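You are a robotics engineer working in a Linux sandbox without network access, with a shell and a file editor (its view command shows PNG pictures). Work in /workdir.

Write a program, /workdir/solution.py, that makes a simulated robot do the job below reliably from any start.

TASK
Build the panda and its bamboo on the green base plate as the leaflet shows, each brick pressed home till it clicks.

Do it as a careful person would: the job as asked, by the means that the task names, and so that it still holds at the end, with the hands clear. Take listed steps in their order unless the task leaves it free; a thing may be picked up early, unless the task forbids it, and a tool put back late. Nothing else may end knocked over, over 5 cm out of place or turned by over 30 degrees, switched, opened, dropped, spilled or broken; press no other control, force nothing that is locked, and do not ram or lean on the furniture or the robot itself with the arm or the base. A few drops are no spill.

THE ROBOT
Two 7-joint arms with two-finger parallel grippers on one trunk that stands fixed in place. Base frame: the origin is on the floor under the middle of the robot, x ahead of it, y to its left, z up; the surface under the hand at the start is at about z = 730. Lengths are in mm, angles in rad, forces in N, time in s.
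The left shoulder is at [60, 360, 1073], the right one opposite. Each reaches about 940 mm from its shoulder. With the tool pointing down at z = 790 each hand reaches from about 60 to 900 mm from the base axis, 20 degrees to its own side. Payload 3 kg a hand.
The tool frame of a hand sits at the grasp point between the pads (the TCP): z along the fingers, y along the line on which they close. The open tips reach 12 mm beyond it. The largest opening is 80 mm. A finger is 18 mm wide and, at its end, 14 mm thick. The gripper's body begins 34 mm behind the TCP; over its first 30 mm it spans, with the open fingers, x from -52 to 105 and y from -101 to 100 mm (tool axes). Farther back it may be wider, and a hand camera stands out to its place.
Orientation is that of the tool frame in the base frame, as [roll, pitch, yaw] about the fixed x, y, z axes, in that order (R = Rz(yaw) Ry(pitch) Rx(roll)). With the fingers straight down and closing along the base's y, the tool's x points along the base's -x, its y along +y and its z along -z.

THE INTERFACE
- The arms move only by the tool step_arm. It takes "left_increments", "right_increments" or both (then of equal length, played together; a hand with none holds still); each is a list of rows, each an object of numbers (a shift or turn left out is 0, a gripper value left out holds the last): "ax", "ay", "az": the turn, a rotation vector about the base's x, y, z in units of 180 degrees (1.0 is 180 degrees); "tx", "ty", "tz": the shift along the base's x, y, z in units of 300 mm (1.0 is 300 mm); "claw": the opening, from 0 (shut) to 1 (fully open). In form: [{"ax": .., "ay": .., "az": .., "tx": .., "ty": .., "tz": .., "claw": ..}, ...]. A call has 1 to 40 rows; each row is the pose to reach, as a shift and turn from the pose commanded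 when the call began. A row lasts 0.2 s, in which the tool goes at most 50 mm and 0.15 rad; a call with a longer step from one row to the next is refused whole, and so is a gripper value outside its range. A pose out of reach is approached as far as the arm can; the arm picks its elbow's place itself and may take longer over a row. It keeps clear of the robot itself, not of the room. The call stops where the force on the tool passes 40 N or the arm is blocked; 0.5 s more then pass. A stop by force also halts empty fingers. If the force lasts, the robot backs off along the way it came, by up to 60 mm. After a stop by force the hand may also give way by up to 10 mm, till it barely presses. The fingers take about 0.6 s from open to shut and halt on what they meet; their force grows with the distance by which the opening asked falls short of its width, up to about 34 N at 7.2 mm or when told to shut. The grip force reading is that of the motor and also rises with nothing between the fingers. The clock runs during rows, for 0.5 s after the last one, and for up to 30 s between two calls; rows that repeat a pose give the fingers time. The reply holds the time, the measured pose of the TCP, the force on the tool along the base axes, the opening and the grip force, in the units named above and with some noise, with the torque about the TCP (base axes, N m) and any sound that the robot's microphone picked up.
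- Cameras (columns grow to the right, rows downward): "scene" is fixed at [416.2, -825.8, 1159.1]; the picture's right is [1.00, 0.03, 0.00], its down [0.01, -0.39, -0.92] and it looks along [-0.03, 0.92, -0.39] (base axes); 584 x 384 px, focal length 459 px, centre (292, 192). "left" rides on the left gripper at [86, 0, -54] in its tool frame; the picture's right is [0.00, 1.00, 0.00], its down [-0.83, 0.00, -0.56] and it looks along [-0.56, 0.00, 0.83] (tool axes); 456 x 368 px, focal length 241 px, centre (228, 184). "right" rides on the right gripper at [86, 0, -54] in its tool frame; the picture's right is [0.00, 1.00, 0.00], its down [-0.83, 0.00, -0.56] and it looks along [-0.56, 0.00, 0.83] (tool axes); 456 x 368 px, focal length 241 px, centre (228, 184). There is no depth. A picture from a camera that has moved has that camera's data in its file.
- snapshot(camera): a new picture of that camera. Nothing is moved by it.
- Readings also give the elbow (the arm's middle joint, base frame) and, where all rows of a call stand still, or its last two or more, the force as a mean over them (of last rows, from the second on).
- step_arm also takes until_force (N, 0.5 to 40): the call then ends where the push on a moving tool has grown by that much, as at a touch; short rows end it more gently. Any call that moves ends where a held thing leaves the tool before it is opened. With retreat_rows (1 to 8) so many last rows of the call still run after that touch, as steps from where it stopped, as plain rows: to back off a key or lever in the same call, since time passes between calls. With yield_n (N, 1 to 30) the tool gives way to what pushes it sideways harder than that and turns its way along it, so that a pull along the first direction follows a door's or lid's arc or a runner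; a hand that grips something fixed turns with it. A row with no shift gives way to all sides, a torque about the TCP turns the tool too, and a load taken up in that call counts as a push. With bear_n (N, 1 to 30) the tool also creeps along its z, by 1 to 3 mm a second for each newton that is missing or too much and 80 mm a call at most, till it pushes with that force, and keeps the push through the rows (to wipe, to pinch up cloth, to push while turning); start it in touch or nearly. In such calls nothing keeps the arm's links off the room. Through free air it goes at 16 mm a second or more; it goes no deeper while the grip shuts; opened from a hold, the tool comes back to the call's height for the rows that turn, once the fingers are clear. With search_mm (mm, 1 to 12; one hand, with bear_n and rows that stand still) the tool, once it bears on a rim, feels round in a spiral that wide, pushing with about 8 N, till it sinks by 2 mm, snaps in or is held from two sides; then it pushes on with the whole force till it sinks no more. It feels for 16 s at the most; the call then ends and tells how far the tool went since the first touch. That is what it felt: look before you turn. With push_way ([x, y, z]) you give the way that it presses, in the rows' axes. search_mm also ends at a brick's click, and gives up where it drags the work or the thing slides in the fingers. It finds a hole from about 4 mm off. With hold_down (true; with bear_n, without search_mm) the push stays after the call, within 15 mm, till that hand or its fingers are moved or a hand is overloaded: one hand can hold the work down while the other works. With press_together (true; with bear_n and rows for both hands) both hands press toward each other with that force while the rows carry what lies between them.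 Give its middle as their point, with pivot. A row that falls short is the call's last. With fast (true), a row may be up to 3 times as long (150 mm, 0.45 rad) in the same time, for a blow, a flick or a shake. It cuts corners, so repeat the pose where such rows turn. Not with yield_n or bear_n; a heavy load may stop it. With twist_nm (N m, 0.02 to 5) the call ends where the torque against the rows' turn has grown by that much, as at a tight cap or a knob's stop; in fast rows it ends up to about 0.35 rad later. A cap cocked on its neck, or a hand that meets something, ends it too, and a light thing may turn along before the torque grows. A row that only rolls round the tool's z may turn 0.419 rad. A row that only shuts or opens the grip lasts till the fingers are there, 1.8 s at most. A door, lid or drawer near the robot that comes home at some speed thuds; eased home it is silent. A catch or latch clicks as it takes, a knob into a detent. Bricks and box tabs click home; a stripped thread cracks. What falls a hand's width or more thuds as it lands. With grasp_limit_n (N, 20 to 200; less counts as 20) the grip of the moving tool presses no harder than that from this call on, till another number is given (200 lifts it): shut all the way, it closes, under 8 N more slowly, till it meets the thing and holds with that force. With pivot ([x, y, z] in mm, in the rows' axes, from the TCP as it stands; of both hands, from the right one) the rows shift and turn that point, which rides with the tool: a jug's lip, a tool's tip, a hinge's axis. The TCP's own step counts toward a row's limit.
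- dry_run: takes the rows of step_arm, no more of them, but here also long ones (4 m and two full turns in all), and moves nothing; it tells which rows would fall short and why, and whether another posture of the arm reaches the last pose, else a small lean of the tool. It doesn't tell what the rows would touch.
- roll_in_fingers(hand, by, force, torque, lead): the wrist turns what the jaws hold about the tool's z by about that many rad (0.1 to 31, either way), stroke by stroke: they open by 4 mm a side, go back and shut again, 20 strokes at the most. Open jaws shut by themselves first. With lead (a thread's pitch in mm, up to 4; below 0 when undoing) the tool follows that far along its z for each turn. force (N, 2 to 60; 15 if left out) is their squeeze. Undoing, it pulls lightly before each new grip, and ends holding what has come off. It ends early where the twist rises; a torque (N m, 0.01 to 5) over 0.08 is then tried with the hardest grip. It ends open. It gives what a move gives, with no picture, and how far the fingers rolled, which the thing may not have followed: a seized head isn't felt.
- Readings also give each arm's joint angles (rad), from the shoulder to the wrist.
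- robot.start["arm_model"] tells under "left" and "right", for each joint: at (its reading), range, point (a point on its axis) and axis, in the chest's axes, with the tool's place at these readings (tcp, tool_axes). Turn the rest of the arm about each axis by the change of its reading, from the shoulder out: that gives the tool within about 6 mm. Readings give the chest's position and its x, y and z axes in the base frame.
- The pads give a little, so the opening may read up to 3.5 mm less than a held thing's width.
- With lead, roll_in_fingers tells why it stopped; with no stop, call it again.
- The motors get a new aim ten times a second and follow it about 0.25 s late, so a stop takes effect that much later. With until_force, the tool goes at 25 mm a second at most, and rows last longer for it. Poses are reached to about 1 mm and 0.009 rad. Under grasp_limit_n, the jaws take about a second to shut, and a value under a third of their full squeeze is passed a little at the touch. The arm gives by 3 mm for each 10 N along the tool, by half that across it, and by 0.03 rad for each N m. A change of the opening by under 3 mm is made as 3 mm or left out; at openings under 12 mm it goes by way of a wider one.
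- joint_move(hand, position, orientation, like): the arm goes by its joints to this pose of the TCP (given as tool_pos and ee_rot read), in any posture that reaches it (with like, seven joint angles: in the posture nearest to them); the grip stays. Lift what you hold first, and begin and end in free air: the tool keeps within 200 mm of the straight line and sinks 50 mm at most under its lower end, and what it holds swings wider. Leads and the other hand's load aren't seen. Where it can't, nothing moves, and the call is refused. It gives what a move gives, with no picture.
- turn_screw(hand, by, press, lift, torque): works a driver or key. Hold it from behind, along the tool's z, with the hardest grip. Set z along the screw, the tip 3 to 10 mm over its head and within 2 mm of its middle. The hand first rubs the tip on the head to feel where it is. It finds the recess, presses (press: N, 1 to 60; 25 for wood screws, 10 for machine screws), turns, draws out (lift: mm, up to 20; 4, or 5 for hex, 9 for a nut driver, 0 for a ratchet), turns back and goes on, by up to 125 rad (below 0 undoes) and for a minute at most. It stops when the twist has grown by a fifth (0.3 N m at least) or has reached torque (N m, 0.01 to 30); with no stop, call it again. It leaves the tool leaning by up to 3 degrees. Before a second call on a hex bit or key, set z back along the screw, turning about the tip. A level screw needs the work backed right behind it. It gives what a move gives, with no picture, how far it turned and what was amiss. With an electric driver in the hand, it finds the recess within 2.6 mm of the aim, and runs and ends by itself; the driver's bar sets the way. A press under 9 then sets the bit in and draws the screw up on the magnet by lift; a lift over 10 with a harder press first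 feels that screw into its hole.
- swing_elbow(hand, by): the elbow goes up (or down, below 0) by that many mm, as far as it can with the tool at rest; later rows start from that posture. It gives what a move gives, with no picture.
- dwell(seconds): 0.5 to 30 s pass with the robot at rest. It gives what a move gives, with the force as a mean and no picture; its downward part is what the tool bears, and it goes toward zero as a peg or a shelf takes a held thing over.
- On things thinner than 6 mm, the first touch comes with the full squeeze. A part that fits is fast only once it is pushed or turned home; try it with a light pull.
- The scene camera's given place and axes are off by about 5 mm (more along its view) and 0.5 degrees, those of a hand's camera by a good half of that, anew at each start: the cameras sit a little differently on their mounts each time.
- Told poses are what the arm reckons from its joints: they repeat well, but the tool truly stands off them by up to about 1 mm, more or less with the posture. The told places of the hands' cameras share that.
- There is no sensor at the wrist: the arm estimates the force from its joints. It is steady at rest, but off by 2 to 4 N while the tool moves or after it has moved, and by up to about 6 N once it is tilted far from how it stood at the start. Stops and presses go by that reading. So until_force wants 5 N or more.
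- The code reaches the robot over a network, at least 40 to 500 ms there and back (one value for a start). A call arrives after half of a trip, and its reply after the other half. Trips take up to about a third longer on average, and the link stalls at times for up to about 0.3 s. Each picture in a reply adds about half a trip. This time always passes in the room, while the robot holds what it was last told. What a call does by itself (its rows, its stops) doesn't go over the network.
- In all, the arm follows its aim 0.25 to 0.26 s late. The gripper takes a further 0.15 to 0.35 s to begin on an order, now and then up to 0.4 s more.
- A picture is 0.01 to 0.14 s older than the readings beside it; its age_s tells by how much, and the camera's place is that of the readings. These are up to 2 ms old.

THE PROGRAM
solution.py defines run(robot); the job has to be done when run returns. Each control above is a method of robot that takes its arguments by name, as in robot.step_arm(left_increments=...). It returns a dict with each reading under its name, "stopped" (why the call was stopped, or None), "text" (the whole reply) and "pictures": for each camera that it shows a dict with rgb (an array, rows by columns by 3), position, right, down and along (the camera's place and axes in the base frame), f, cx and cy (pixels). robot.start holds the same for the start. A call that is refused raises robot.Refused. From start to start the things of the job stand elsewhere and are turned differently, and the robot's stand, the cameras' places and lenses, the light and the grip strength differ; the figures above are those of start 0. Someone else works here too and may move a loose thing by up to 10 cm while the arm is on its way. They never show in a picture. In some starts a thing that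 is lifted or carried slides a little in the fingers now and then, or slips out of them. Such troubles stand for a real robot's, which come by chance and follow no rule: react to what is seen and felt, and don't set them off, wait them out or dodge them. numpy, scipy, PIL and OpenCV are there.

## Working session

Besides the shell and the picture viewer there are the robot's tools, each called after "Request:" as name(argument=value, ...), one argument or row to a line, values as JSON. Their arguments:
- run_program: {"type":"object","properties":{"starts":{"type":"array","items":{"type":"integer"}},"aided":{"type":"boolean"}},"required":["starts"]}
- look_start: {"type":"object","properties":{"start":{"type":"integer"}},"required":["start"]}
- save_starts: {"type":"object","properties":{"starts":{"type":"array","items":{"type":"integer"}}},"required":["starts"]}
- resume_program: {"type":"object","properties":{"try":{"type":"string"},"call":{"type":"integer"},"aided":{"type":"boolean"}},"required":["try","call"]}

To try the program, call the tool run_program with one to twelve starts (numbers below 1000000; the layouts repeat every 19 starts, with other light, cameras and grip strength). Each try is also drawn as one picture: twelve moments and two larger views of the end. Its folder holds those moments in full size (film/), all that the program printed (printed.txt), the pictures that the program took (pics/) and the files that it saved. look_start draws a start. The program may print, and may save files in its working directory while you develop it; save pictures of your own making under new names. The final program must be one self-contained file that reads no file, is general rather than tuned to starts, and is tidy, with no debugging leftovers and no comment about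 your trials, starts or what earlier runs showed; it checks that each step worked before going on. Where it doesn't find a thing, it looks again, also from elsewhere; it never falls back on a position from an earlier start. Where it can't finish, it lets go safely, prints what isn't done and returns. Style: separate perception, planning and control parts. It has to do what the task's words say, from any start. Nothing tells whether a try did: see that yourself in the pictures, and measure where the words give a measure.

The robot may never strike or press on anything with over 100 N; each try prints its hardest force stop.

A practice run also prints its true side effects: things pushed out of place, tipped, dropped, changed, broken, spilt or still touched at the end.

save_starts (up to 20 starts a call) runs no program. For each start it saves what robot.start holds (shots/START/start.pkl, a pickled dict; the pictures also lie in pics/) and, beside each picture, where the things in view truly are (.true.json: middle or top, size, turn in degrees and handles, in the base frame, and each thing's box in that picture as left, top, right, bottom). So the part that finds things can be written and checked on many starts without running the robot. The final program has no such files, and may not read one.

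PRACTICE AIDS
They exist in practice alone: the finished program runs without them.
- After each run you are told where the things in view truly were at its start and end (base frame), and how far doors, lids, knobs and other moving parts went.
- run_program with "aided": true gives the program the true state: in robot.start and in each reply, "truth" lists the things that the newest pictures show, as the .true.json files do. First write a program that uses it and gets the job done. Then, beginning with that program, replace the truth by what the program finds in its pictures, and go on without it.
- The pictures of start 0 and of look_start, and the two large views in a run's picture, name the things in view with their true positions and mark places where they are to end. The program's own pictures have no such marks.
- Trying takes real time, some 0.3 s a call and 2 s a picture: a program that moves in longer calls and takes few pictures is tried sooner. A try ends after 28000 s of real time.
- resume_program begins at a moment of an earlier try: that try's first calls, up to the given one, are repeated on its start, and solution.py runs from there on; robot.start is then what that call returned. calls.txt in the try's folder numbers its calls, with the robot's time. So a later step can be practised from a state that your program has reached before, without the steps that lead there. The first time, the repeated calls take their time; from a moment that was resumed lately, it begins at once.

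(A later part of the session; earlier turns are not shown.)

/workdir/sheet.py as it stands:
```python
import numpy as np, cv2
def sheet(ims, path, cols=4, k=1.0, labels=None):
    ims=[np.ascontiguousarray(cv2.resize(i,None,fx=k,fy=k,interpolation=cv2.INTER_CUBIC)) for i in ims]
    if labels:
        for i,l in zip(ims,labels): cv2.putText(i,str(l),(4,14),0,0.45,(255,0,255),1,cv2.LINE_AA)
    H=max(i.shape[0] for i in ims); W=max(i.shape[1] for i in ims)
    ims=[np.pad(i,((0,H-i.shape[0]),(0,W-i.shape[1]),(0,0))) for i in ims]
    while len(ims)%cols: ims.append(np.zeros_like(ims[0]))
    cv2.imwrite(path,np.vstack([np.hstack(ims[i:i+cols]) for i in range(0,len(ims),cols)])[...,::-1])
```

```bash
cd /workdir && cat src/e_locate.py src/d_table.py
```

```text
# ======================================================================================
# Perception: close looks at a loose brick, a held brick and the build
# ======================================================================================

X, Y, Z, ABOUT_X, ABOUT_Y, ABOUT_Z = np.eye(6)
SURE = 3.0                  # the quality of a sighting from close by


def middle_of(kind, placed):
    return apply(placed, (0, 0, kind.height / 2))


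def is_aslant(placed):
    return tilt_of(placed) > 0.04


def settle_loose(views, table, kind, guess, search=False):
    """The kind's best fit to the views among its resting poses near the guess."""
    model, fits = loose_model(kind), []
    for rest in table.resting_poses(kind, guess):
        start = rest
        if search:
            start = best_match(views[0], model, rest, [(X, 8), (Y, 8), (0.03 * ABOUT_Z, 5)], middle_of(kind, rest))
        aslant = is_aslant(rest)
        spread = [4, 4, 2, 0.06, 0.06, 0.1] if aslant else [4, 4, 0.3, 0.002, 0.002, 0.1]
        fit = fit_pose(model, views, start, spread)
        fits.append(fit._replace(support=fit.support - 0.03 * aslant))
    return max(fits, key=lambda fit: fit.support)


def identify_loose(view, maps, table, brick):
    """The likeliest kind and pose of a brick in a close view of the place where it was sighted; None if it isn't there.

    A small brick also fits a part of a larger one, so size counts.
    """
    options = []
    for kind, sighting in brick.sightings.items():
        fit = settle_loose([view], table, kind, sighting.pose, search=True)
        outline = outline_quality(view, maps, kind, fit.pose)[0]
        if fit.support + outline / 4 > 0.55:
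            score = fit.support + outline / 2 + 0.02 * kind.length * kind.width + 0.04 * (kind == brick.kind)
            options.append((score, Sighting(kind, fit.pose, SURE)))
    return max(options, key=lambda option: option[0], default=(0, None))[1]


def locate_held(view, kind, held):
    """The fit of the brick between the fingers. It may slide and turn in the plane of the pads; a thin plate also cocks.

    One picture hardly tells its distance, so it counts as only sunk or risen unless another pose fits clearly better.
    """
    model, expected = loose_model(kind), view.tool @ held
    axes = np.kron(np.eye(2), flat_pose(0, 0, 0, yaw_of(view.tool))[:3, :3])
    nothing = np.zeros_like(view.hidden)

    def fit_from(guess, sideways, pitch):
        spread = np.array([sideways, 0.5, 2, 0.05 if is_thin(kind) else 0.006, pitch, 0.006])
        return fit_pose(model, [view], guess, axes @ np.diag(spread ** -2.0) @ axes.T, hidden=nothing)

    middle = middle_of(kind, expected)
    ray = unit(middle - view.eye)
    sweeps = [(np.r_[1.5 * ray, 0, 0, 0], 6), (np.r_[0.6 * np.cross(ray, view.tool[:3, 1]), 0, 0, 0], 16),
              (axes @ ABOUT_Y * 0.05, 6)]
    turned = fit_from(best_match(view, model, expected, sweeps, middle, nothing), 2, 0.05)
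    shifted = fit_from(nudged(expected, np.r_[middle_of(kind, turned.pose) - middle, 0, 0, 0]), 2, 0.001)
    sunk = fit_from(best_match(view, model, expected, [(0.5 * Z, 20)], middle, nothing), 0.35, 0.001)
    still = fit_from(expected, 0.35, 0.001)
    return max((still, 0.0), (sunk, 0.02), (shifted, 0.08), (turned, 0.12), key=lambda pair: pair[0].support - pair[1])[0]


def edge_support(view, model, placed, chosen, hidden=None):
    """The share of the chosen points in sight that lie on an edge, and their number."""
    index = model.seen(view, placed, hidden)
    index = index[chosen[index]]
    if not len(index):
        return 0.0, 0
    offset, distinct = nearest_edges(view, *model.image_edges(view, placed, index)[1:], model.glint[index], 1.0)
    return float((distinct * np.exp(-0.5 * offset ** 2)).mean()), len(index)


def is_on_grid(view, model, placed, hidden=None):
    """A plate's studs also fit a whole pitch to the side. Tells whether its outline fits best at this pose."""
    outlines = [edge_support(view, model, placed @ pose(PITCH * np.array(shift)), model.group == model.BOX, hidden)[0]
                for shift in ((0, 0, 0), (1, 0, 0), (-1, 0, 0), (0, 1, 0), (0, -1, 0))]
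    return outlines[0] > max(outlines[1:]) - 0.05


def locate_plate(view, maps, plate):
    """The fit of the bare base plate in a view whose camera is only roughly known, or None."""
    model, spread, ray = edge_model(build_blocks(())), [8, 8, 8, 0.03, 0.03, 0.03], np.r_[unit(plate[:3, 3] - view.eye), 0, 0, 0]
    fits = []
    for radius, step in ((30, 4.5), (8, 2.5), (5, 1.5)):
        matches = [slide_to_match(view, model, nudged(plate, step * (farther * ray + 0.006 * yaw * ABOUT_Z)), radius, maps["green"])
                   for farther, yaw in product(range(-4, 5), (-1, 0, 1))]
        _, plate = max(matches, key=lambda match: match[0])
        fits.append(fit_pose(model, [view], fit_pose(model, [view], plate, spread).pose, spread))
    return max((fit for fit in fits if fit.support > 0.5 and is_on_grid(view, model, fit.pose)),
               key=lambda fit: fit.support, default=None)


def locate_build(view, seats, plate, hidden=None):
    """The fit of the base plate with the bricks on it, or None where it isn't within some mm of that pose."""
    model = edge_model(build_blocks(seats))
    guess = best_match(view, model, plate, [(X, 5), (Y, 5), (0.0125 * ABOUT_Z, 4)], plate[:3, 3], hidden)
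    fit = fit_pose(model, [view], guess, [3, 3, 1, 0.002, 0.002, 0.03], hidden=hidden)
    return fit if fit.support > 0.42 and is_on_grid(view, model, fit.pose, hidden) else None


def search_build(view, seats, plate, hidden=None):
    """The fit of the build anywhere in the view, or None."""
    model = edge_model(build_blocks(seats))
    matches = [slide_to_match(view, model, plate @ flat_pose(0, 0, 0, yaw), 130, hidden=hidden)
               for yaw in np.arange(-1.5, 1.5, 0.05)]
    guesses = [slide_to_match(view, model, guess, 25, hidden=hidden)[1] for _, guess in sorted(matches, key=lambda m: -m[0])[:6]]
    return max(filter(None, (locate_build(view, seats, guess, hidden) for guess in guesses)),
               key=lambda fit: fit.support, default=None)


def panda_lean(view, seats, plate, hidden=None):
    """How far the panda's top stands off its place, in the base frame. It leans where a joint in it has come open."""
    blocks = [seat_block(seat) for seat in seats if seat in PANDA_BODY]
    if len(blocks) < 2:
        return np.zeros(3)
    foot = seat_pose(PANDA_BODY[0])[:3, 3]
    model = edge_model(tuple(b._replace(x=b.x - foot[0], y=b.y - foot[1], z=b.z - foot[2]) for b in blocks))
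    upright = plate @ pose(foot)
    sweeps = [(np.r_[0, 0, 0, 0.01 * plate[:3, 0]], 12), (np.r_[0, 0, 0, 0.01 * plate[:3, 1]], 6), (Z, 1)]
    guess = best_match(view, model, upright, sweeps, upright[:3, 3], hidden)
    fit = fit_pose(model, [view], guess, [0.03, 0.03, 0.1, 0.02, 0.02, 0.003], hidden=hidden)
    return (fit.pose - upright)[:3, 2] * (1, 1, 0) * model.high[:, 2].max() * (fit.support > 0.42)


def hangs(view, seats, resting, carried, pivot, hidden):
    """Whether the build has come along with the hand, perhaps sagging about the pivot, rather than stayed at rest."""
    model = edge_model(build_blocks(seats))
    sweeps = [(X, 1), (Y, 1), (Z, 1), (0.02 * ABOUT_X, 4), (0.02 * ABOUT_Y, 4)]
    lifted = fit_pose(model, [view], best_match(view, model, carried, sweeps, pivot, hidden), [1, 1, 1, 0.02, 0.02, 0.01], hidden=hidden)
    stayed = locate_build(view, seats, resting, hidden)
    rise = apply(lifted.pose @ inverse(resting), pivot)[2] - pivot[2]
    return rise > 4 and (stayed is None or lifted.support > stayed.support)


# ======================================================================================
# Perception: a brick that lies anyhow
# ======================================================================================

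@lru_cache(maxsize=None)
def attitudes(kind, most_tilt):
    """Rotations that cover the ways in which a brick may lie."""
    step, rotations = np.pi / 8, []
    for tilt in np.arange(0, most_tilt + 0.01, step):
        count = max(1, round(symmetry(kind) / step * np.sin(tilt)))
        yaws = np.arange(0, 2 * np.pi if np.sin(tilt) > 0.1 else symmetry(kind), min(0.26, 0.8 / kind.length))
        for way, yaw in product(np.arange(count) * symmetry(kind) / count, yaws):
            rotations.append(Rotation.from_euler("zxz", (way, tilt, yaw)).as_matrix())
    return rotations


def locate_stray(looks, kind, place, most_tilt, could_lie):
    """The likeliest sighting of a brick near a place, from close views, or None. could_lie tells which poses can be."""
    model, (view, maps), views = loose_model(kind), looks[0], [view for view, _ in looks]
    size = full_size(kind)
    radius = int((0.2 * size[0] + 14) * view.focal / np.linalg.norm(place - view.eye))
    matches = [slide_to_match(view, model, pose(place, rotation) @ pose((0, 0, -size[2] / 2)), radius, maps[kind.colour], anchor=place)
               for rotation in attitudes(kind, most_tilt)]
    sightings = []
    for _, guess in sorted(matches, key=lambda match: -match[0])[:40]:
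        middle = middle_of(kind, guess)
        guess = best_match(views[1], model, guess, [(np.r_[1.5 * unit(middle - view.eye), 0, 0, 0], 12)], middle)
        fit = fit_pose(model, views, guess, [5, 5, 5, 0.2, 0.2, 0.2], reaches=(4, 3, 2.5, 1.8, 1.5, 1.2, 0.9, 0.7, 0.7))
        if could_lie(kind, fit.pose):
            outline = np.mean([outline_quality(*look, kind, fit.pose)[0] for look in looks])
            sightings.append(((fit.support - 0.2) * fit.count * (0.5 + outline), Sighting(kind, fit.pose, fit.support + outline / 2)))
    return max(sightings, key=lambda pair: pair[0], default=(0, None))[1]


# ======================================================================================
# Perception: what is known of the scene
# ======================================================================================

class LooseBrick:
    """A brick on the table, with a sighting for each kind that it may be. A tumbled one doesn't stand flat on the table."""

    def __init__(self, sightings, tumbled=False):
        self.sightings = {s.kind: s for s in sightings}
        self.kind, self.pose, self.quality = max(sightings, key=lambda s: s.quality)
        self.tumbled = tumbled
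        self.spare = False      # the leaflet has no use for it, so it may not be what it seems
        self.shifted = False    # it lies where a hand has put it

    def corners(self):
        return apply(self.pose, loose_model(self.kind).corners())

    def overlaps(self, other):
        return any((np.abs(apply(inverse(a.pose), b.pose[:3, 3])[:2]) < half_size(a.kind) + 4).all()
                   for a, b in ((self, other), (other, self)))


class Scene:
    """The table, the loose bricks, and the base plate with the bricks seated so far."""

    def __init__(self):
        self.level = TABLE_LEVEL + MAT_THICKNESS
        self.table = None
        self.plate = None
        self.seats = ()
        self.loose = []

    def find_plate(self, looks):
        found = [sightings[0] for view, maps in looks for sightings in find_bricks(view, maps, [BASE_PLATE], self.level)]
        best = max(found, key=lambda sighting: sighting.quality, default=None)
        if best is None or best.quality < 1.0:
            return False
        self.set_plate(best.pose)
        return True

    def set_plate(self, placed):
        self.plate = flat_pose(*placed[:2, 3], self.level, yaw_of(placed))

    def needed(self):
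        return Counter(seat.kind for seat in LEAFLET[len(self.seats):])

    def stock(self):
        return Counter(brick.kind for brick in self.loose if not brick.spare)

    def sort_out(self):
        """Takes each loose brick for that kind which makes the stock suit the rest of the leaflet best."""
        needed = list(self.needed().elements())
        gains = np.array([[brick.sightings[kind].quality if kind in brick.sightings else 0.0 for kind in needed]
                          for brick in self.loose]).reshape(len(self.loose), len(needed))
        uses = dict(zip(*linear_sum_assignment(gains, maximize=True)))
        for index, brick in enumerate(self.loose):
            brick.spare = index not in uses or gains[index, uses[index]] == 0
            if not brick.spare:
                brick.kind, brick.pose, brick.quality = brick.sightings[needed[uses[index]]]

    def build_outline(self, view, colour=None):
        """Mask of the build, or of its parts of one colour."""
        model, mask = edge_model(build_blocks(self.seats)), np.zeros_like(view.hidden)
        for index, block in enumerate(model.blocks):
            if colour in (None, block.colour):
                mask |= view.outline(apply(self.plate, model.corners(index)), grow=2)
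        return mask

    def take_stock(self, looks):
        """Finds the upright bricks in these views of the table."""
        sighted = []
        for view, maps in looks:
            build = self.build_outline(view)
            maps["brick"] = np.float32(build)
            outside = {name: values * (1 - build) for name, values in maps.items()}
            for sightings in find_bricks(view, outside, BRICK_KINDS, self.level - 1, lambda at: self.table.within_mat(at) > -150):
                best = sightings[0]
                if best.quality > 1.05:
                    sighted.append(LooseBrick([s for s in sightings if s.quality > best.quality - 0.35
                                               or s.kind.length == best.kind.length]))
                    maps["brick"] += view.outline(sighted[-1].corners(), grow=3) * (best.quality > 1.15)
        bricks = []
        for brick in sorted(sighted, key=lambda brick: -brick.quality):
            if not any(brick.overlaps(other) for other in bricks):
                bricks.append(brick)
        views = [view for view, _ in looks]
        self.loose = [LooseBrick([Sighting(s.kind, fit.pose, s.quality + fit.support) for s in brick.sightings.values()
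                                  for fit in [settle_loose(views, self.table, s.kind, s.pose)]]) for brick in bricks]

    def forget_gone(self, looks):
        """Drops from the stock the bricks in whose places these views show bare table."""
        def is_gone(brick):
            bare = []
            for view, maps in looks:
                if view.shows(view.project(brick.corners())).all():
                    bare.append((maps["mat"] + maps["wood"])[cv2.erode(view.outline(brick.corners()), disc(1)) > 0].mean())
            return bool(bare) and min(bare) > 0.5
        self.loose = [brick for brick in self.loose if not is_gone(brick)]

    def stray_places(self, looks, kind, near, reach):
        """Places within reach where the views show the kind's colour though no known brick is there, the likeliest first."""
        model = edge_model(build_blocks(self.seats))
        flat = self.table.places[::2, ::2].reshape(-1, 2)
        flat = flat[(np.linalg.norm(flat - near[:2], axis=1) < reach) & (self.table.within_mat(flat) > -130)]
        by_build = (np.abs((flat - self.plate[:2, 3]) @ self.plate[:2, :2]) < half_size(BASE_PLATE) + 30).all(1)
        highest = np.where(by_build, model.high[:, 2].max() + 30, 6 + full_size(kind)[0] / 2)
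        points = np.concatenate([np.c_[flat, np.full(len(flat), self.level + z)][z <= highest] for z in range(4, 180, 6)])
        evidence, witnesses = np.zeros(len(points)), np.zeros(len(points))
        for view, maps in looks:
            known = self.build_outline(view, kind.colour) | view.hidden
            for brick in self.loose:
                known |= view.outline(brick.corners(), grow=2)
            unexplained = stray_patches(view, maps, kind, known, self.level)
            pixels = view.project(points)
            shown = view.shows(pixels, known)
            evidence[shown] += cv2.GaussianBlur(unexplained, (0, 0), 2)[tuple(np.round(pixels[shown]).astype(int).T[::-1])]
            witnesses += shown
        score = evidence / (witnesses + 0.5)
        score *= np.where(self.table.tops(points, 6) > self.table.table_level, 0.6, 1)
        places, size = [], full_size(kind)[0]
        while len(points) and score.max() > 0.3 and len(places) < 12:
            apart = np.linalg.norm(points - points[score.argmax()], axis=1)
            place = points[(apart < size) & (score > 0.8 * score.max())].mean(0)
            places.append((np.linalg.norm(place[:2] - near[:2]) / 1500 - score.max(), place))
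            score[np.linalg.norm(points[:, :2] - place[:2], axis=1) < 0.6 * size + 20] = 0
            score[apart < 12] = 0
        return [place for _, place in sorted(places, key=lambda pair: pair[0])]

    def perches(self, kind):
        """Places spread over the build at which a brick could have come to rest."""
        places = []
        for stud in apply(self.plate, edge_model(build_blocks(self.seats)).studs) + (0, 0, STUD_HEIGHT + full_size(kind)[2] / 2):
            if all(np.linalg.norm((stud - place) * (1, 1, 2)) > 2 * PITCH - 1 for place in places):
                places.append(stud)
        return places
# ======================================================================================
# Perception: the table, and the cameras' mounts
# ======================================================================================

TABLE_LEVEL = 730.0
MAT_THICKNESS = 6.0
LOW_THING_HEIGHT = 45.0
LEAFLET_SLOPE = np.tan(np.radians(60))


class TableMap:
    """The mat's outline and the heights of whatever else stands on the table, carved from the views."""

    CELL = 3.0
    ORIGIN = np.array([100.0, -850.0])
    SHAPE = (340, 570)

    def __init__(self, looks, mat_level):
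        self.mat_level, self.table_level = mat_level, mat_level - MAT_THICKNESS
        self.places = self.ORIGIN + self.CELL * np.dstack(np.mgrid[:self.SHAPE[0], :self.SHAPE[1]])
        self._widened = {}
        self._find_mat(looks)
        self._carve(looks)

    def _read(self, view, image, level):
        pixels = view.project(np.dstack([self.places, np.full(self.SHAPE, level)]))
        return cv2.remap(image, pixels.astype(np.float32), None, cv2.INTER_LINEAR)

    def _find_mat(self, looks):
        mat = sum(self._read(view, maps["mat"], self.mat_level) for view, maps in looks)
        wood = sum(self._read(view, maps["wood"], self.mat_level) for view, maps in looks)
        mask = cv2.morphologyEx(np.uint8(mat > wood + 0.3), cv2.MORPH_OPEN, np.ones((7, 7), np.uint8))
        _, labels, stats, _ = cv2.connectedComponentsWithStats(mask, connectivity=4)
        points = self.places[labels == 1 + stats[1:, cv2.CC_STAT_AREA].argmax()]
        middle, size, degrees = cv2.minAreaRect(points.astype(np.float32))
        self.mat_pose = flat_pose(*middle, self.mat_level, np.radians(degrees))
        self.mat_half = np.array(size) / 2 + self.CELL / 2

    def within_mat(self, points):
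        """How far inside the mat's edge the points lie; below 0 outside."""
        points = np.asarray(points, float)
        local = (points[..., :2] - self.mat_pose[:2, 3]) @ self.mat_pose[:2, :2]
        return (self.mat_half - np.abs(local)).min(-1)

    def ground(self, points, margin=0.0):
        return np.where(self.within_mat(points) > -margin, self.mat_level, self.table_level)

    def _carve(self, looks):
        """A place is free from the height at which some camera sees bare table through it."""
        bare = []
        for view, maps in looks:
            pixels = np.dstack(np.meshgrid(np.arange(view.rgb.shape[1]), np.arange(view.rgb.shape[0])))
            on_mat = self.within_mat(view.on_level(pixels, self.mat_level)) > -8
            mask = np.uint8(maps["wood"] + maps["mat"] * on_mat + maps.get("brick", 0) > 0.5)
            mask = cv2.morphologyEx(mask, cv2.MORPH_CLOSE, np.ones((4, 4), np.uint8))
            bare.append(np.float32(cv2.morphologyEx(mask, cv2.MORPH_OPEN, np.ones((7, 7), np.uint8))))
        height = np.full(self.SHAPE, 300.0)
        for level in np.r_[240:80:-20, 80:-1:-8]:
            free = sum(self._read(view, mask, self.table_level + level) for (view, _), mask in zip(looks, bare)) > 0.5
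            height[free] = level
        _, labels, stats, _ = cv2.connectedComponentsWithStats(np.uint8(height == 0))
        top = np.zeros(self.SHAPE, np.uint8)
        cv2.fillConvexPoly(top, cv2.convexHull(cv2.findNonZero(np.uint8(labels == 1 + stats[1:, cv2.CC_STAT_AREA].argmax()))), 1)
        self.top = top > 0
        behind = np.maximum.accumulate(self.top, axis=0)
        on_mat = self.within_mat(self.places) > 4
        height[~behind | on_mat | ~np.maximum.accumulate(on_mat.any(1))[:, None]] = 0
        # What the views can't bound is taken to rise no more steeply than the leaflet on its stand.
        depth = cv2.distanceTransform(np.uint8(height > 0), cv2.DIST_L2, 5) * self.CELL
        self.height = np.minimum(height, np.maximum(LOW_THING_HEIGHT, LEAFLET_SLOPE * depth + 8))

    def clear(self, points):
        """Takes back what was held to be a thing beside the mat, where a brick with these corners is."""
        middle = points[:, :2].mean(0)
        self.height[np.linalg.norm(self.places - middle, axis=2) < np.linalg.norm(points[:, :2] - middle, axis=1).max() + 12] = 0
        self._widened.clear()

    def resting_poses(self, kind, placed):
        """The ways in which an upright brick may lie here: flat on the mat or table, or aslant over the mat's edge."""
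        (x, y, _), yaw = placed[:3, 3], yaw_of(placed)
        corners = self.within_mat(apply(flat_pose(x, y, 0, yaw), box_corners((*-half_size(kind), 0), (*half_size(kind), 0))))
        middle = self.within_mat((x, y))
        poses = []
        if middle > -8:
            poses.append(flat_pose(x, y, self.mat_level, yaw))
        if corners.max() < 8:
            poses.append(flat_pose(x, y, self.table_level, yaw))
        if middle < 8 and corners.max() > -5:
            inward = np.array([self.within_mat((x + 1, y)) - middle, self.within_mat((x, y + 1)) - middle, 0])
            slope = MAT_THICKNESS / max(-corners.min(), 16)
            level = self.table_level + slope * (middle - corners.min())
            poses.append(nudged(flat_pose(x, y, level, yaw), np.r_[0, 0, 0, slope * np.cross(inward, (0, 0, 1))]))
        return poses

    def tops(self, points, margin):
        """The level of the highest thing beside the mat that comes within the margin of each point."""
        cells = round(margin / self.CELL)
        if cells not in self._widened:
            self._widened[cells] = cv2.dilate(self.height, disc(cells))
        index = np.round((points[:, :2] - self.ORIGIN) / self.CELL).astype(int).clip(0, np.array(self.SHAPE) - 1)
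        return self.table_level + self._widened[cells][tuple(index.T)]


def solve_mount(shots, mount, level):
    """The camera's true pose on the hand, and the base plate's pose, from fits of the plate in several views.

    The plate lies flat at the level that the hand has felt. The third result tells how badly the views agree.
    """
    slack = np.diag([0.3, 0.3, 0.3, 0.0015, 0.0015, 0.001]) ** 2
    seen = [(view.tool, inverse(view.camera) @ fit.pose,
             np.linalg.cholesky(np.linalg.inv(np.linalg.inv(fit.information) + slack)).T) for view, fit in shots]

    def unpack(values):
        return mount @ nudged(np.eye(4), values[:6]), flat_pose(values[6], values[7], level, values[8])

    def misses(values):
        trial, plate = unpack(values)
        rows = [weight @ difference(tool @ trial @ local, plate) for tool, local, weight in seen]
        return np.concatenate(rows + [values[:6] / [4, 4, 8, 0.008, 0.008, 0.008]])
    first = shots[0][1].pose
    solution = least_squares(misses, np.r_[np.zeros(6), first[:2, 3], yaw_of(first)], loss="soft_l1", x_scale="jac")
    return *unpack(solution.x), solution.cost
```

```bash
cd /workdir && cat debug.py; cat x_lean.py; cat lg; cat mk.sh
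```

```text
# ---------------- development logging (not part of the final program) ----------------
import pickle, sys, time, zlib
np.set_printoptions(precision=1, suppress=True, linewidth=200)
_K = np.array([1, 1, 1, 1e3, 1e3, 1e3])
_S = dict(t=0, views=[], b=None, calls=0, ctx=None)
_LOG = open('log.txt', 'w')
def log(*a):
    print('%6.1f' % _S['t'], *a, file=_LOG); _LOG.flush()
def _wrap(owner, name, after):
    f = owner[name] if isinstance(owner, dict) else getattr(owner, name)
    def g(*a, **k):
        r = f(*a, **k); after(r, *a, **k); return r
    owner.__setitem__(name, g) if isinstance(owner, dict) else setattr(owner, name, g)
def _read(arm, reply):
    _S['t'] = reply['time']
    if _S.get('t0') == 0: _S['t0'] = _S['t']
    if _S['t'] > _S.get('t0', 1e9) + _S.get('patience', 420): raise SystemExit('seat takes too long')
    if reply.get('heard'): log('   HEARD', reply['heard'])
    if reply.get('heard') and 'pop' in reply['heard']: log('   text', [l for l in reply['text'].split('\n') if 'pop' in l or 'click' in l])
    if reply.get('stopped') and 'as much as was asked' not in reply['stopped']: log('   STOP', reply['stopped'][:200])
_read0 = Arm.read
Arm.read = lambda a, r: (_read(a, r), _read0(a, r))[1]
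def _look(v, arm):
    sc = _S['b'].scene
    v.n = len(_S['views']); _S['views'].append(v.n)
    with open('views.pkl', 'ab') as f:
        pickle.dump(dict(n=v.n, png=cv2.imencode('.png', v.rgb)[1], f=v.focal, cx=v.centre[0] + .5, cy=v.centre[1] + .5, tool=v.tool, mount=arm.mount, opening=arm.opening, side=arm.side,
            by=sys._getframe(2).f_code.co_name, kind=arm.kind and arm.kind.name, held=arm.held, plate=sc.plate, seats=len(sc.seats), level=sc.level, tint=arm.tint, t=_S['t']), f)
_wrap(Arm, 'look', _look)
_wrap(Arm, 'reaches', lambda r, arm, *g: r or log('   unreachable', arm.side, [(x[:3, 3], round(np.degrees(unwound(arm, x)[6] - easy_yaw(arm, x[:3, 3]))), round(180 - np.degrees(tilt_of(x))), round(float(strain(arm, x)), 1)) for x in g], _S.get('text', '')[27:150]))
def _feel(r, arm, targets, step, force, opening=None):
    target = targets[-1]
    log('   feel', force, 'touch' if r else 'free', 'left', (arm.tool - target)[:3, 3], 'F', arm.force, 'w', arm.opening, *_rel(arm))
def _rel(arm):
    if arm.kind and _S['ctx'] is not None:
        d = inverse(_S['fit'] @ seat_pose(_S['ctx'])) @ arm.tool @ arm.held
        if np.abs(d[:3, 3]).max() < 50:
            R = _S['fit'] @ seat_pose(_S['ctx']); R = flat_pose(0, 0, 0, yaw_of(arm.tool))[:3, :3].T @ R[:3, :3]
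            return 'rel', R @ d[:3, 3], np.r_[(R @ d[:3, 2])[:2], wrapped(yaw_of(d), np.pi / 2)] * 1e3
    return ()
_wrap(Arm, 'feel_along', _feel)
_wrap(Arm, 'set_fingers', lambda r, arm, o: log('   fingers', o, arm.opening))
G = globals()
_wrap(G, 'identify_loose', lambda s, v, m, t, b: log(' #%d identify' % v.n, b.kind.name, '->', *([s.kind.name if s.kind != b.kind else '', s.pose[:3, 3], difference(s.pose, b.pose) * _K] if s else ['NONE'])))
_wrap(G, 'locate_held', lambda f, v, k, h: log(' #%d held' % v.n, '%.2f' % f.support, difference(inverse(v.tool) @ f.pose, h) * _K))
def _build(f, v, seats, plate, *a, **k):
    if f: _S['fit'] = f.pose
    log(' #%d build' % v.n, f and '%.2f' % f.support, f and difference(f.pose, plate) * _K)
_locate_build0 = locate_build
_wrap(G, 'locate_build', _build)
_wrap(G, 'solve_mount', lambda r, shots, m, l: log('mount', [round(f.support, 2) for _, f in shots], difference(inverse(m) @ r[0], np.eye(4)) * _K, r[1][:3, 3], np.degrees(yaw_of(r[1])), 'discord %.1f' % r[2]))
_wrap(Scene, 'take_stock', lambda r, sc, looks: log('stock', len(sc.loose), 'of', 19 - len(sc.seats), *['%s(%d %d %d q%.1f%s)' % (b.kind.name[0].upper() + b.kind.name[-9:-6] + 'p' * (b.kind.height < 9), *b.pose[:3, 3], b.quality, ' t%d' % np.degrees(tilt_of(b.pose)) if is_aslant(b.pose) else '') for b in sc.loose]))
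_wrap(Builder, 'choose_move', lambda r, b, seat: r and log(' move', r.arm.side, r.brick.kind.name, 'direct' if r.place is not None else 'RELOCATE', r.pick[:3, 3], 'w', r.width, 'lean', round(180 - np.degrees(tilt_of(r.pick))), 'up', r.up))
_wrap(Builder, 'explore', lambda r, b: pickle.dump(b.scene.table.__dict__ | {'places': None, '_widened': {}}, open('table.pkl', 'wb')))
_fit_brick = Builder.fill
def _state(b):
    sc = b.scene
    return dict(calls=_S['calls'], arms=[{k: getattr(a, k) for k in ('side', 'sign', 'shoulder', 'aim', 'mount', 'tint', 'parked')} for a in b.arms],
        tools=[a.tool for a in b.arms], openings=[a.opening for a in b.arms], level=sc.level, plate=sc.plate, seats=len(sc.seats),
        loose=[[(s.kind.name, s.pose, s.quality) for s in x.sightings.values()] for x in sc.loose])
def _fb(self, seat):
    pickle.dump(_state(self), open('state%d.pkl' % LEAFLET.index(seat), 'wb')); _S['setbacks'] = 0
    _S['t0'] = _S['t']; _S['ctx'] = seat; _S['fit'] = self.scene.plate; log('== seat', LEAFLET.index(seat), seat.kind.name, 'cpu %.0f' % time.process_time(), time.strftime('%H:%M:%S'), 'call', _S['calls']); _fit_brick(self, seat)
Builder.fill = _fb
_init = Setback.__init__
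def _sb(self, m):
    log('SETBACK', m); _init(self, m); _S['setbacks'] = _S.get('setbacks', 0) + 1
    if _S['setbacks'] > _S.get('limit', 6): raise SystemExit('too many setbacks')
Setback.__init__ = _sb
_binit = Builder.__init__
class _Counted:
    def __init__(self, robot): self._r = robot
    def __getattr__(self, name):
        f = getattr(self._r, name)
        if name in ('start', 'Refused'): return f
        def g(*a, **k):
            _S['calls'] += 1; r = f(*a, **k); _S['text'] = r['text']
            if name != 'step_arm' and r.get('heard'): log('   HEARD in', name, r['heard'])
            return r
        return g
def _bi(self, robot): _S['b'] = self; _binit(self, _Counted(robot))
Builder.__init__ = _bi
def _played(r, arm, poses, opening=None, **k):
    if sys._getframe(2).f_code.co_name in ('press_held', 'lower_onto') or 'bear_n' in k: log('   ', sys._getframe(2).f_code.co_name.replace('knead', 'bear'), arm.force, *_rel(arm))
_wrap(Arm, 'play', _played)
_wrap(G, 'search_build', lambda f, v, s, p, h=None: log(' #%d SEARCH' % v.n, f and difference(f.pose, p) * _K))
_wrap(Builder, 'pick', lambda r, b, m: _S.__setitem__('picked', m.arm.held))
_wrap(Scene, 'stray_places', lambda r, sc, looks, kind, near, reach: log(' strays', kind.name, [v.n for v, _ in looks], 'near', near, reach, *r[:5]))
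_wrap(G, 'locate_stray', lambda r, looks, kind, place, tilt, could: log('  stray fit', kind.name, place, r and ('%.2f' % r.quality, middle_of(kind, r.pose), 'z', r.pose[:3, 2] * 10)))
_wrap(Scout, 'examine', lambda r, b, kind, place, on_build=False: log(' EXAMINE', r, on_build))
_wrap(G, 'hangs', lambda r, v, *a: log(' #%d HANGS' % v.n, r))
_wrap(Builder, 'press_with_fingertips', lambda r, b, arm, seat, extra: r is None or log('   tipheight %.1f' % r, LEAFLET.index(seat), extra, 'owed', b.clicks_owed()))
_wrap(Arm, 'knead', lambda r, arm, touch, give, force, shift=(): log('   knead', force, 'h %.1f' % r, (arm.tool - arm.aim)[:3, 3], 'lean', round(180 - np.degrees(tilt_of(touch))), *shift))
_wrap(G, 'panda_lean', lambda r, v, s, p, h=None: (h is None or np.linalg.norm(r) > .7) and log(' #%d LEAN' % v.n, (r @ p[:3, :3])[:2]))
_wrap(G, 'soon_shut_in', lambda r, sc, arms: r and log('   SHUTIN', [(b.kind.name, b.pose[:2, 3]) for b in r]))
_wrap(G, 'laying', lambda r, kind, held, width, up: log('   laying', up, r[1], 'lean', round(180 - np.degrees(tilt_of(r[0]))), (r[0] @ held)[:3, 2] * 10))
_build0 = Builder.build
def _build1(b):
    try: _build0(b)
    except Exception:
        import traceback; log('CRASH', traceback.format_exc()); print(traceback.format_exc()[-600:]); raise
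    log('== seat 19 end 2x2 x')
Builder.build = _build1

# experiment: leans the panda on purpose, and drops bricks, to practise the recoveries
import random
_X = {}
_S['patience'] = 600
_fill2 = Builder.fill
def _push(b, direction, by):
    sc = b.scene; seat = sc.seats[-1]
    for arm in sorted(b.arms, key=lambda a: a.parked):
        for tool in b.pressing_spots(arm, seat)[:1]:
            b.go(arm, raised(tool, 10), 0)
            arm.feel_along([raised(tool, -5)], 2, 5)
            l = pose(9 * arm.give(tool)) @ arm.aim; d = sc.plate[:3, :3] @ direction
            log('SETBACK x PUSH', direction, by)
            arm.play([l] + [pose(d * k) @ l for k in np.linspace(0, by, 5)])
            arm.play([raised(arm.aim, 25)])
            return
def _fill3(b, seat):
    if not _X:
        _X['rng'] = random.Random(int(b.scene.plate[0, 3] * 1000))
        _X['drops'] = {_X['rng'].choice([0, 1, 3, 4, 6, 7]), _X['rng'].choice([9, 11, 12, 14, 16, 17, 18])}
        _X['push'] = _X['rng'].choice([7, 13, 13, 14, 15])
    _fill2(b, seat)
    if LEAFLET.index(seat) == _X['push']:
        b.attempt(_push, b, _X['rng'].choice([np.array([0, -1., 0]), np.array([0, -1., 0]), np.array([1., 0, 0]), np.array([0.7, -.7, 0])]), _X['rng'].choice([4, 6, 8]))
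Builder.fill = _fill3
_seat_held = Builder.seat_held
def _sh(b, arm, seat):
    i = LEAFLET.index(seat)
    if i in _X['drops']:
        _X['drops'].remove(i)
        spots = free_spots(b.scene, arm.kind, arm.tool[:3, 3]); spot = spots[min(len(spots) - 1, _X['rng'].randrange(20))]
        h = _X['rng'].choice([60, 90])
        for lean in (1.05, 0.95):
            for tw in (0.8, 0.2, 1.4):
                t = pose(spot + (0, 0, h), hand_rotation(easy_yaw(arm, spot) + arm.sign * tw, lean))
                if strain(arm, t) < np.inf and b.room().admits(t, 0, 80) and b.can_reach(arm, t):
                    b.go(arm, t); arm.kind = arm.held = None; arm.set_fingers(70)
                    raise Setback('xxxxDROP %d %d' % (h, np.degrees(lean)))
    return _seat_held(b, arm, seat)
Builder.seat_held = _sh
#!/bin/bash
# lg RUN_startN [from-seat] [to-seat] [width]: compact log
awk -v s="${2:--1}" -v e="${3:-99}" '/== seat/{if($4>=s)on=1; if($4>e)exit} s<0||on' /workdir/runs/$1/log.txt | grep -v "fingers\|HEARD click" | sed 's/  */ /g; s/\[ /[/g; s/\. / /g; s/\.\]/]/g; s/ brick//; s/ F \[[^]]*\] w [0-9.]*//; /feel/s/ left \[[^]]*\]//' | cut -c1-${4:-170}
#!/bin/bash
# mk.sh [final]: builds solution.py from src
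cd /workdir
python3 - "$1" <<'PY'
import glob,sys
s='\n\n\n'.join(open(f).read().strip('\n') for f in sorted(glob.glob('src/[a-y]_*.py')))+'\n'
if sys.argv[1]!='final': s+=open('debug.py').read()
if sys.argv[1] not in ('','final'): s+=open(sys.argv[1]).read()
open('solution.py','w').write(s)
PY
mkdir -p /tmp/imp && cd /tmp/imp && python3 -c "import runpy; runpy.run_path('/workdir/solution.py')" && python3 -m pyflakes /workdir/solution.py 2>/dev/null | head
```

```bash
cd /workdir && ./lg 033_start49 9 11 220 | grep -v unreachable | head -90; ls runs/033_start49; tail -20 runs/033_start49/calls.txt | cut -c1-250
```

```text
 448.7 == seat 9 black 1x2 cpu 53 18:08:04 call 235
 448.7 move left black 1x2 direct [262.8 423.8 757.8] w 32.0 lean 15 up [0 0 1]
 456.2 #48 identify black 1x2 -> [257.4 421.6 736.4] [0.5 -0.6 -0 -0.1 0.2 30.4]
 459.8 feel 7 free
 464.3 STOP stopped in row 7 (left hand): the held thing left the tool; the commanded pose is now the measured one
 474.8 strays black 1x2 [49, 50] near [303.8 288.4 736.4] 230 [281.5 368.4 748 ]
 484.8 SETBACK the left hand fell short of its aim
 487.0 SETBACK the left hand fell short of its aim
 489.4 SETBACK the left hand fell short of its aim
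 491.6 SETBACK the left hand fell short of its aim
 498.0 move left black 1x2 RELOCATE [295.5 86.7 757.4] w 16.0 lean 12 up [0 0 1]
 502.3 #52 identify black 1x2 -> [295.7 85.7 736.3] [-1.1 -0.6 -0 -0 -0.2 18.5]
 507.1 feel 7 free
 508.4 laying [0 0 1] True lean 0 [0 0 10]
 514.9 feel 5 touch
 517.5 move left black 1x2 direct [510.8 10.5 755.9] w 32.0 lean 0 up [0 0 1]
 522.0 #53 identify black 1x2 -> [514.2 14.2 736.4] [0.3 0.3 -0 -0 0.1 -2.3]
 525.6 feel 7 free
 531.1 #54 held 0.64 [-0.1 -0.1 -1.7 1.1 0.1 -1.1]
 531.1 #54 build 0.61 [-1.6 0.3 -0.1 -0.9 3.2 4.6]
 533.9 feel 7 free rel [-0.5 -0.6 9.1] [5 -0.7 0.9]
 535.1 lower_onto [0.4 1.1 -0.2] rel [0.1 1 8 ] [5 -0.7 -1.1]
 536.1 lower_onto [0.6 1.3 -0.1] rel [0.2 -0.5 7.4] [5 -0.7 -1.1]
 539.1 feel 16.0 touch rel [0.1 -0.2 0.1] [3 -0.7 0.9]
 541.8 == seat 10 black 1x2 cpu 55 18:10:18 call 291
 549.4 #55 build 0.49 [1 -1.4 -0 -1 -0.2 -0.2]
 549.4 strays black 1x2 [55, 56] near [397.6 85.8 736.4] 230 [399.1 55.1 753.3]
 566.5 strays black 1x2 [57, 58, 59] near [399.1 55.1 753.3] 80 [397.4 56 749 ]
 566.5 stray fit black 1x2 [397.4 56 749 ] None
 566.5 EXAMINE False False
 585.7 strays black 1x2 [60, 61, 62] near [398.6 84.4 766.4] 80 [397.4 55.1 749.8]
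 585.7 stray fit black 1x2 [397.4 55.1 749.8] None
 585.7 stray fit black 1x2 [441.7 14.3 758.7] ('0.41', array([446.1, 21.6, 752.3]), 'z', array([3 , 1.3, 9.5]))
 585.7 stray fit black 1x2 [361.8 10.7 758.7] None
 585.7 stray fit black 1x2 [440.3 46.2 758.7] ('0.24', array([428.3, 63.9, 769.6]), 'z', array([3.5, 2.7, 9 ]))
 585.7 stray fit black 1x2 [408.3 44.8 758.7] ('0.30', array([412.8, 62.7, 758.3]), 'z', array([-0.1, 3.8, 9.2]))
 585.7 stray fit black 1x2 [360.4 42.7 758.7] ('0.29', array([355.9, 51.7, 750.8]), 'z', array([-2.4, -0.1, 9.7]))
 585.7 stray fit black 1x2 [438.9 78.2 758.7] ('0.26', array([436.1, 71.4, 767 ]), 'z', array([3.9, -2.4, 8.9]))
 585.7 stray fit black 1x2 [359 74.7 758.7] None
 585.7 stray fit black 1x2 [437.5 110.2 758.7] ('0.34', array([416.9, 113.6, 761.2]), 'z', array([-0.1, -3 , 9.5]))
 585.7 stray fit black 1x2 [405.5 108.8 758.7] None
 585.7 stray fit black 1x2 [373.5 107.3 758.7] None
 585.7 stray fit black 1x2 [436.1 142.1 758.7] ('0.33', array([422.5, 155.9, 760.4]), 'z', array([-2.5, -1.6, 9.5]))
 585.7 stray fit black 1x2 [404.1 140.7 758.7] ('0.29', array([416 , 138.9, 763.2]), 'z', array([-2.3, -3.3, 9.2]))
 585.7 stray fit black 1x2 [372.1 139.3 758.7] ('0.29', array([367.8, 146.1, 761 ]), 'z', array([-1.3, -4.5, 8.8]))
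 585.7 stray fit black 1x2 [393.8 12.1 777.9] None
 585.7 stray fit black 1x2 [390.2 92.1 777.9] ('0.34', array([404.2, 89.7, 789.2]), 'z', array([0.6, 1.1, 9.9]))
 585.7 stray fit black 1x2 [425.7 13.6 784.3] ('0.38', array([422.6, 21.5, 785.1]), 'z', array([-0.8, -2.8, 9.6]))
 585.7 stray fit black 1x2 [422.9 77.5 784.3] ('0.36', array([405.9, 89.6, 791.4]), 'z', array([-4 , 0.8, 9.1]))
 585.7 stray fit black 1x2 [393.8 12.1 835.5] ('0.46', array([384.4, 27.9, 846.8]), 'z', array([0 , -1.7, 9.9]))
 585.7 stray fit black 1x2 [390.9 76.1 835.5] ('0.25', array([396.6, 89.2, 821.6]), 'z', array([-4.1, 0.7, 9.1]))
 585.7 stray fit black 1x2 [392.3 44.1 854.7] ('0.28', array([396.8, 44 , 847.8]), 'z', array([1.2, -0.5, 9.9]))
 585.7 EXAMINE False True
 636.6 #66 build 0.49 [0 1.6 -0.1 -0.2 -0.3 4.2]
 636.6 strays black 1x2 [63, 64, 65, 66, 67, 68, 69, 70] near [397.6 85.8 736.4] 1200 [283.1 367.7 748.7] [364 584 752.4] [625.5 -247.8 753.6] [659.7 485.4 750.7]
 645.3 SETBACK the left hand fell short of its aim
 647.5 SETBACK the left hand fell short of its aim
 649.6 SETBACK the left hand fell short of its aim
 651.9 SETBACK the left hand fell short of its aim
 654.1 SETBACK the left hand fell short of its aim
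 656.3 SETBACK the left hand fell short of its aim
 658.5 SETBACK the left hand fell short of its aim
calls.txt
film
film.png
log.txt
pics
printed.txt
solution.py
state0.pkl
state1.pkl
state10.pkl
state2.pkl
state3.pkl
state4.pkl
state5.pkl
state6.pkl
state7.pkl
state8.pkl
state9.pkl
table.pkl
views.pkl
334 636.6 s step_arm
335 637.0 s snapshot
336 637.9 s dry_run
337 640.8 s step_arm
338 641.1 s snapshot
339 641.7 s dry_run
340 642.1 s dry_run
341 645.3 s step_arm
342 646.4 s step_arm
343 647.5 s step_arm
344 648.6 s step_arm
345 649.6 s step_arm
346 650.8 s step_arm
347 651.9 s step_arm
348 653.0 s step_arm
349 654.1 s step_arm
350 655.2 s step_arm
351 656.3 s step_arm
352 657.4 s step_arm
353 658.5 s step_arm
```

```bash
cd /workdir && ./lg 033_start54 2 3 200 | grep -v unreachable | head -60; grep stock runs/033_start54/log.txt; cat dev.py
```

```text
 281.3 == seat 2 black 2x4 cpu 57 18:02:34 call 160
 288.2 #35 build 0.64 [-0.9 1.1 0.3 -0 -0.1 -4.9]
 288.2 strays black 2x4 [35, 36] near [504.3 85.9 736.2] 230 [397.6 13.1 754.4] [457 34 786.2]
 301.8 strays black 2x4 [37, 38, 39] near [397.6 13.1 754.4] 80 [395.6 9 750.7]
 301.8 stray fit black 2x4 [395.6 9 750.7] None
 301.8 EXAMINE False False
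 322.1 strays black 2x4 [40, 41, 42] near [457 34 786.2] 80 [400.4 9 753.2]
 322.1 stray fit black 2x4 [400.4 9 753.2] ('0.54', array([398.1, 1.9, 772.2]), 'z', array([6.7, -3.1, -6.8]))
 322.1 EXAMINE False False
 343.3 strays black 2x4 [43, 44, 45] near [503.4 87 766.2] 80 [461.5 30.5 785.2]
 343.3 stray fit black 2x4 [461.5 30.5 785.2] ('0.46', array([431.1, 23.9, 779.8]), 'z', array([-9.1, 3.7, -1.8]))
 343.3 stray fit black 2x4 [544.9 15.8 758.5] None
 343.3 stray fit black 2x4 [464.9 14.2 758.5] ('0.36', array([419.4, 12.8, 755.3]), 'z', array([-1 , -4.1, 9.1]))
 343.3 stray fit black 2x4 [544.2 47.8 758.5] None
 343.3 stray fit black 2x4 [512.2 47.2 758.5] ('0.51', array([499.9, 26.2, 773.2]), 'z', array([0.2, -3.3, 9.5]))
 343.3 stray fit black 2x4 [464.2 46.2 758.5] ('0.21', array([461.9, 39.6, 774 ]), 'z', array([-0.6, 0.5, 10 ]))
 343.3 stray fit black 2x4 [543.5 79.8 758.5] ('0.24', array([518.5, 78.1, 763.5]), 'z', array([-4.1, 0.3, 9.1]))
 343.3 stray fit black 2x4 [511.6 79.1 758.5] ('0.32', array([510.3, 48.1, 771.4]), 'z', array([0.4, -0.3, 10 ]))
 343.3 stray fit black 2x4 [479.6 78.5 758.5] ('0.26', array([490.1, 102.4, 766.6]), 'z', array([-3.7, -0.9, 9.3]))
 343.3 stray fit black 2x4 [542.9 111.8 758.5] ('0.27', array([531.3, 134.7, 755.2]), 'z', array([-2.6, -0.1, 9.7]))
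 343.3 stray fit black 2x4 [510.9 111.1 758.5] ('0.28', array([478.6, 118.6, 768 ]), 'z', array([-3.9, 1.4, 9.1]))
 343.3 stray fit black 2x4 [478.9 110.5 758.5] ('0.26', array([478.9, 120.3, 763.4]), 'z', array([-2.9, 2.3, 9.3]))
 343.3 stray fit black 2x4 [542.2 143.8 758.5] ('0.33', array([508.8, 149.3, 767.9]), 'z', array([2.9, -0.8, 9.5]))
 343.3 stray fit black 2x4 [510.2 143.1 758.5] ('0.27', array([488.3, 129.1, 771 ]), 'z', array([-1.7, 3.5, 9.2]))
 343.3 stray fit black 2x4 [478.3 142.5 758.5] ('0.28', array([482.4, 138.8, 752.5]), 'z', array([-0.6, -0.6, 10 ]))
 343.3 stray fit black 2x4 [496.2 46.8 777.7] ('0.46', array([515.5, 36.2, 772.2]), 'z', array([-0 , -1.2, 9.9]))
 343.3 stray fit black 2x4 [528.9 15.5 777.7] ('0.49', array([500 , 28.7, 781.6]), 'z', array([-2.5, -3.3, 9.1]))
 343.3 stray fit black 2x4 [496.9 14.8 777.7] ('0.52', array([496.5, 23.1, 770.5]), 'z', array([-0.3, 0.9, 10 ]))
 343.3 EXAMINE False True
 397.0 #48 build 0.47 [-1.1 0.8 -1.1 -0.3 -0 5.6]
 397.0 strays black 2x4 [46, 47, 48, 49, 50, 51, 52, 53] near [504.3 85.9 736.2] 1200 [391.6 8 753.3] [774 461.2 757.8] [708.8 -271.6 759.1] [800.5 -182.5 749.7]
 410.4 strays black 2x4 [54, 55, 56] near [391.6 8 753.3] 80 [398.2 8.2 752.2]
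 410.4 stray fit black 2x4 [398.2 8.2 752.2] None
 410.4 EXAMINE False False
 429.9 strays black 2x4 [57, 58, 59] near [774 461.2 757.8] 80
 429.9 EXAMINE False False
 447.6 strays black 2x4 [60, 61, 62] near [708.8 -271.6 759.1] 80
 447.6 EXAMINE False False
 462.9 strays black 2x4 [63, 64, 65] near [800.5 -182.5 749.7] 80
 462.9 EXAMINE False False
 462.9 SETBACK a black 2x4 isn't to be found
 472.3 #66 build None None
 472.3 #66 build None None
 472.3 #66 build None None
 472.3 #66 build None None
 472.3 #66 build None None
 472.3 #66 build None None
 472.3 #66 build None None
 472.3 #66 SEARCH None
 472.3 #67 build 0.45 [-0.6 -0.2 -1.1 0.2 -0.5 -1.2]
 472.3 strays black 2x4 [66, 67] near [502.3 87.8 736.2] 230 [397.1 9.2 753.8] [461.5 5 785.2]
 487.3 strays black 2x4 [68, 69, 70] near [397.1 9.2 753.8] 80 [397.6 6.4 752.9]
 487.3 stray fit black 2x4 [397.6 6.4 752.9] None
 487.3 EXAMINE False False
 506.6 strays black 2x4 [71, 72, 73] near [461.5 5 785.2] 80 [402.4 5.2 754.5]
 506.6 stray fit black 2x4 [402.4 5.2 754.5] None
 506.6 EXAMINE False False
 525.2 strays black 2x4 [74, 75, 76] near [501.7 87.6 766.2] 80
 525.2 stray fit black 2x4 [543.5 16.7 758.5] None
 525.2 stray fit black 2x4 [463.5 14.7 758.5] None
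  74.7 stock 19 of 19 B2x6(607 120 736 q2.3) W2x2(571 516 736 q2.4) B2x2(446 340 736 q2.4) B1x2(662 256 736 q2.3) B2x4(513 231 736 q2.3) B2x2(586 -100 736 q2.2) W2x2p(475 408 735 q2.3) W1x2(524 380 736 q2.3) G2x2(646 -12 736 q2.1) B2x4(374 73 736 q2.2) G2x2(551 -294 736 q2.0) W2x2p(679 133 736 q1.9) B1x2(406 503 736 q2.1) W2x2(556 -222 736 q2.0) W2x4(675 502 736 q2.1) W2x6(385 -254 736 q2.0) O2x2(347 503 736 q2.0) W2x6(644 -225 736 q1.9) W1x2(326 9 737 q1.9 t16)
import glob, pickle, time
exec(''.join(open(f).read() for f in sorted(glob.glob('/workdir/src/[a-y]_*.py'))))
from sheet import sheet
np.set_printoptions(precision=2,suppress=True,linewidth=170)
def told_camera(p):
    M=np.stack([p['right'],p['down'],p['along']],1); U,_,V=np.linalg.svd(M)
    return pose(p['position'],U@V)
def draw(view, items, k=4, crop=None, pad=12):
    im=cv2.resize(view.rgb,None,fx=k,fy=k,interpolation=cv2.INTER_CUBIC)
    allp=[]
    for it in items:
        m,T=it[:2]; idx=m.seen(view,T,it[2] if len(it)>2 else None)
        px=view.project(apply(T,m.points[idx])); allp.append(px)
        for q,g in zip((px+0.5)*k-0.5,m.group[idx]):
            cv2.circle(im,(int(q[0]*16),int(q[1]*16)),16,[(255,0,0),(255,255,0),(255,0,255),(0,255,255)][g],-1,cv2.LINE_AA,4)
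    if crop is True:
        a=np.concatenate(allp); lo=np.maximum(a.min(0)-pad,0).astype(int)*k; hi=(a.max(0)+pad).astype(int)*k
        return im[lo[1]:hi[1],lo[0]:hi[0]]
    if crop: return im[crop[1]*k:crop[3]*k,crop[0]*k:crop[2]*k]
    return im
def kind_of(name):
    n=name.replace('two','2').replace('-by-','x').replace('four','4').replace('six','6').replace('one','1').replace('building ','')
    return next((k for k in globals().values() if isinstance(k,Kind) and k.name==n),ORANGE_2X2)
def truth_pose(t):
    k=kind_of(t['name']); return flat_pose(t['centre'][0],t['centre'][1],t['centre'][2]-(k.height+4.2)/2-0.3,np.radians(t['yaw']))
KINDS=[k for k in list(globals().values()) if isinstance(k,Kind)]
def make_view(p,mount=None,grow=8):
    v=View(p,p['tool'],inverse(p['tool'])@told_camera(p) if mount is None else mount)
    for h in finger_hulls(p['opening']): v.hidden|=v.outline(apply(p['tool'],h),grow)
    return v
def paint(maps):
    C=dict(mat=(0,0,160),wood=(110,80,30),green=(0,255,0),orange=(255,140,0),white=(255,255,255),black=(255,0,255))
    return np.clip(sum(maps[k][...,None]*np.array(c) for k,c in C.items()),0,255).astype(np.uint8)
def load_views(run):
    out=[]
    with open(glob.glob(f'/workdir/runs/{run}/views.pkl')[0],'rb') as f:
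        while True:
            try: out.append(pickle.load(f))
            except EOFError: break
    return out
def view_of(d):
    v=View(dict(rgb=cv2.imdecode(d['png'],1),f=d['f'],cx=d['cx'],cy=d['cy']),d['tool'],d['mount'])
    for h in finger_hulls(d['opening']): v.hidden|=v.outline(apply(d['tool'],h),3)
    v.d=d; v.kind=d['kind'] and next(k for k in KINDS if k.name==d['kind']); v.held=d['held']
    return v
def load_table(run):
    t=TableMap.__new__(TableMap); t.__dict__=pickle.load(open(glob.glob(f'/workdir/runs/{run}/table.pkl')[0],'rb'))
    t.places = t.ORIGIN + t.CELL * np.dstack(np.mgrid[:t.SHAPE[0], :t.SHAPE[1]]); return t
class FakeArm: pass
def load_state(run,n):
    st=pickle.load(open(glob.glob(f'/workdir/runs/{run}/state{n}.pkl')[0],'rb')); names={k.name:k for k in BRICK_KINDS}
    sc=Scene(); sc.table=load_table(run); sc.plate=st['plate']; sc.level=st['level']; sc.seats=LEAFLET[:st['seats']]
    sc.loose=[LooseBrick([Sighting(names[n],p,q) for n,p,q in x]) for x in st['loose']]
    arms=[]
    for a,tool in zip(st['arms'],st['tools']):
        x=FakeArm(); x.__dict__.update(a); x.tool=tool; x.kind=x.held=None; arms.append(x)
    return sc,arms
def map_image(sc,k=2):
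    t=sc.table; im=np.zeros(t.SHAPE+(3,),np.uint8); im[t.top]=(70,50,20); im[t.within_mat(t.places)>0]=(40,60,110)
    h=t.height>0; im[h]=cv2.applyColorMap(np.uint8(np.clip(t.height*2.5,0,255)),cv2.COLORMAP_JET)[...,::-1][h]
    im=cv2.resize(im,None,fx=k,fy=k,interpolation=cv2.INTER_NEAREST)
    for c in [b.corners() for b in sc.loose]+[apply(sc.plate,loose_model(BASE_PLATE).corners())]:
        cv2.polylines(im,[cv2.convexHull(np.int32(((c[:,:2]-t.ORIGIN)/3*k)[:,::-1]))],True,(255,255,255))
    return im[:270*k][::-1,::-1]
```

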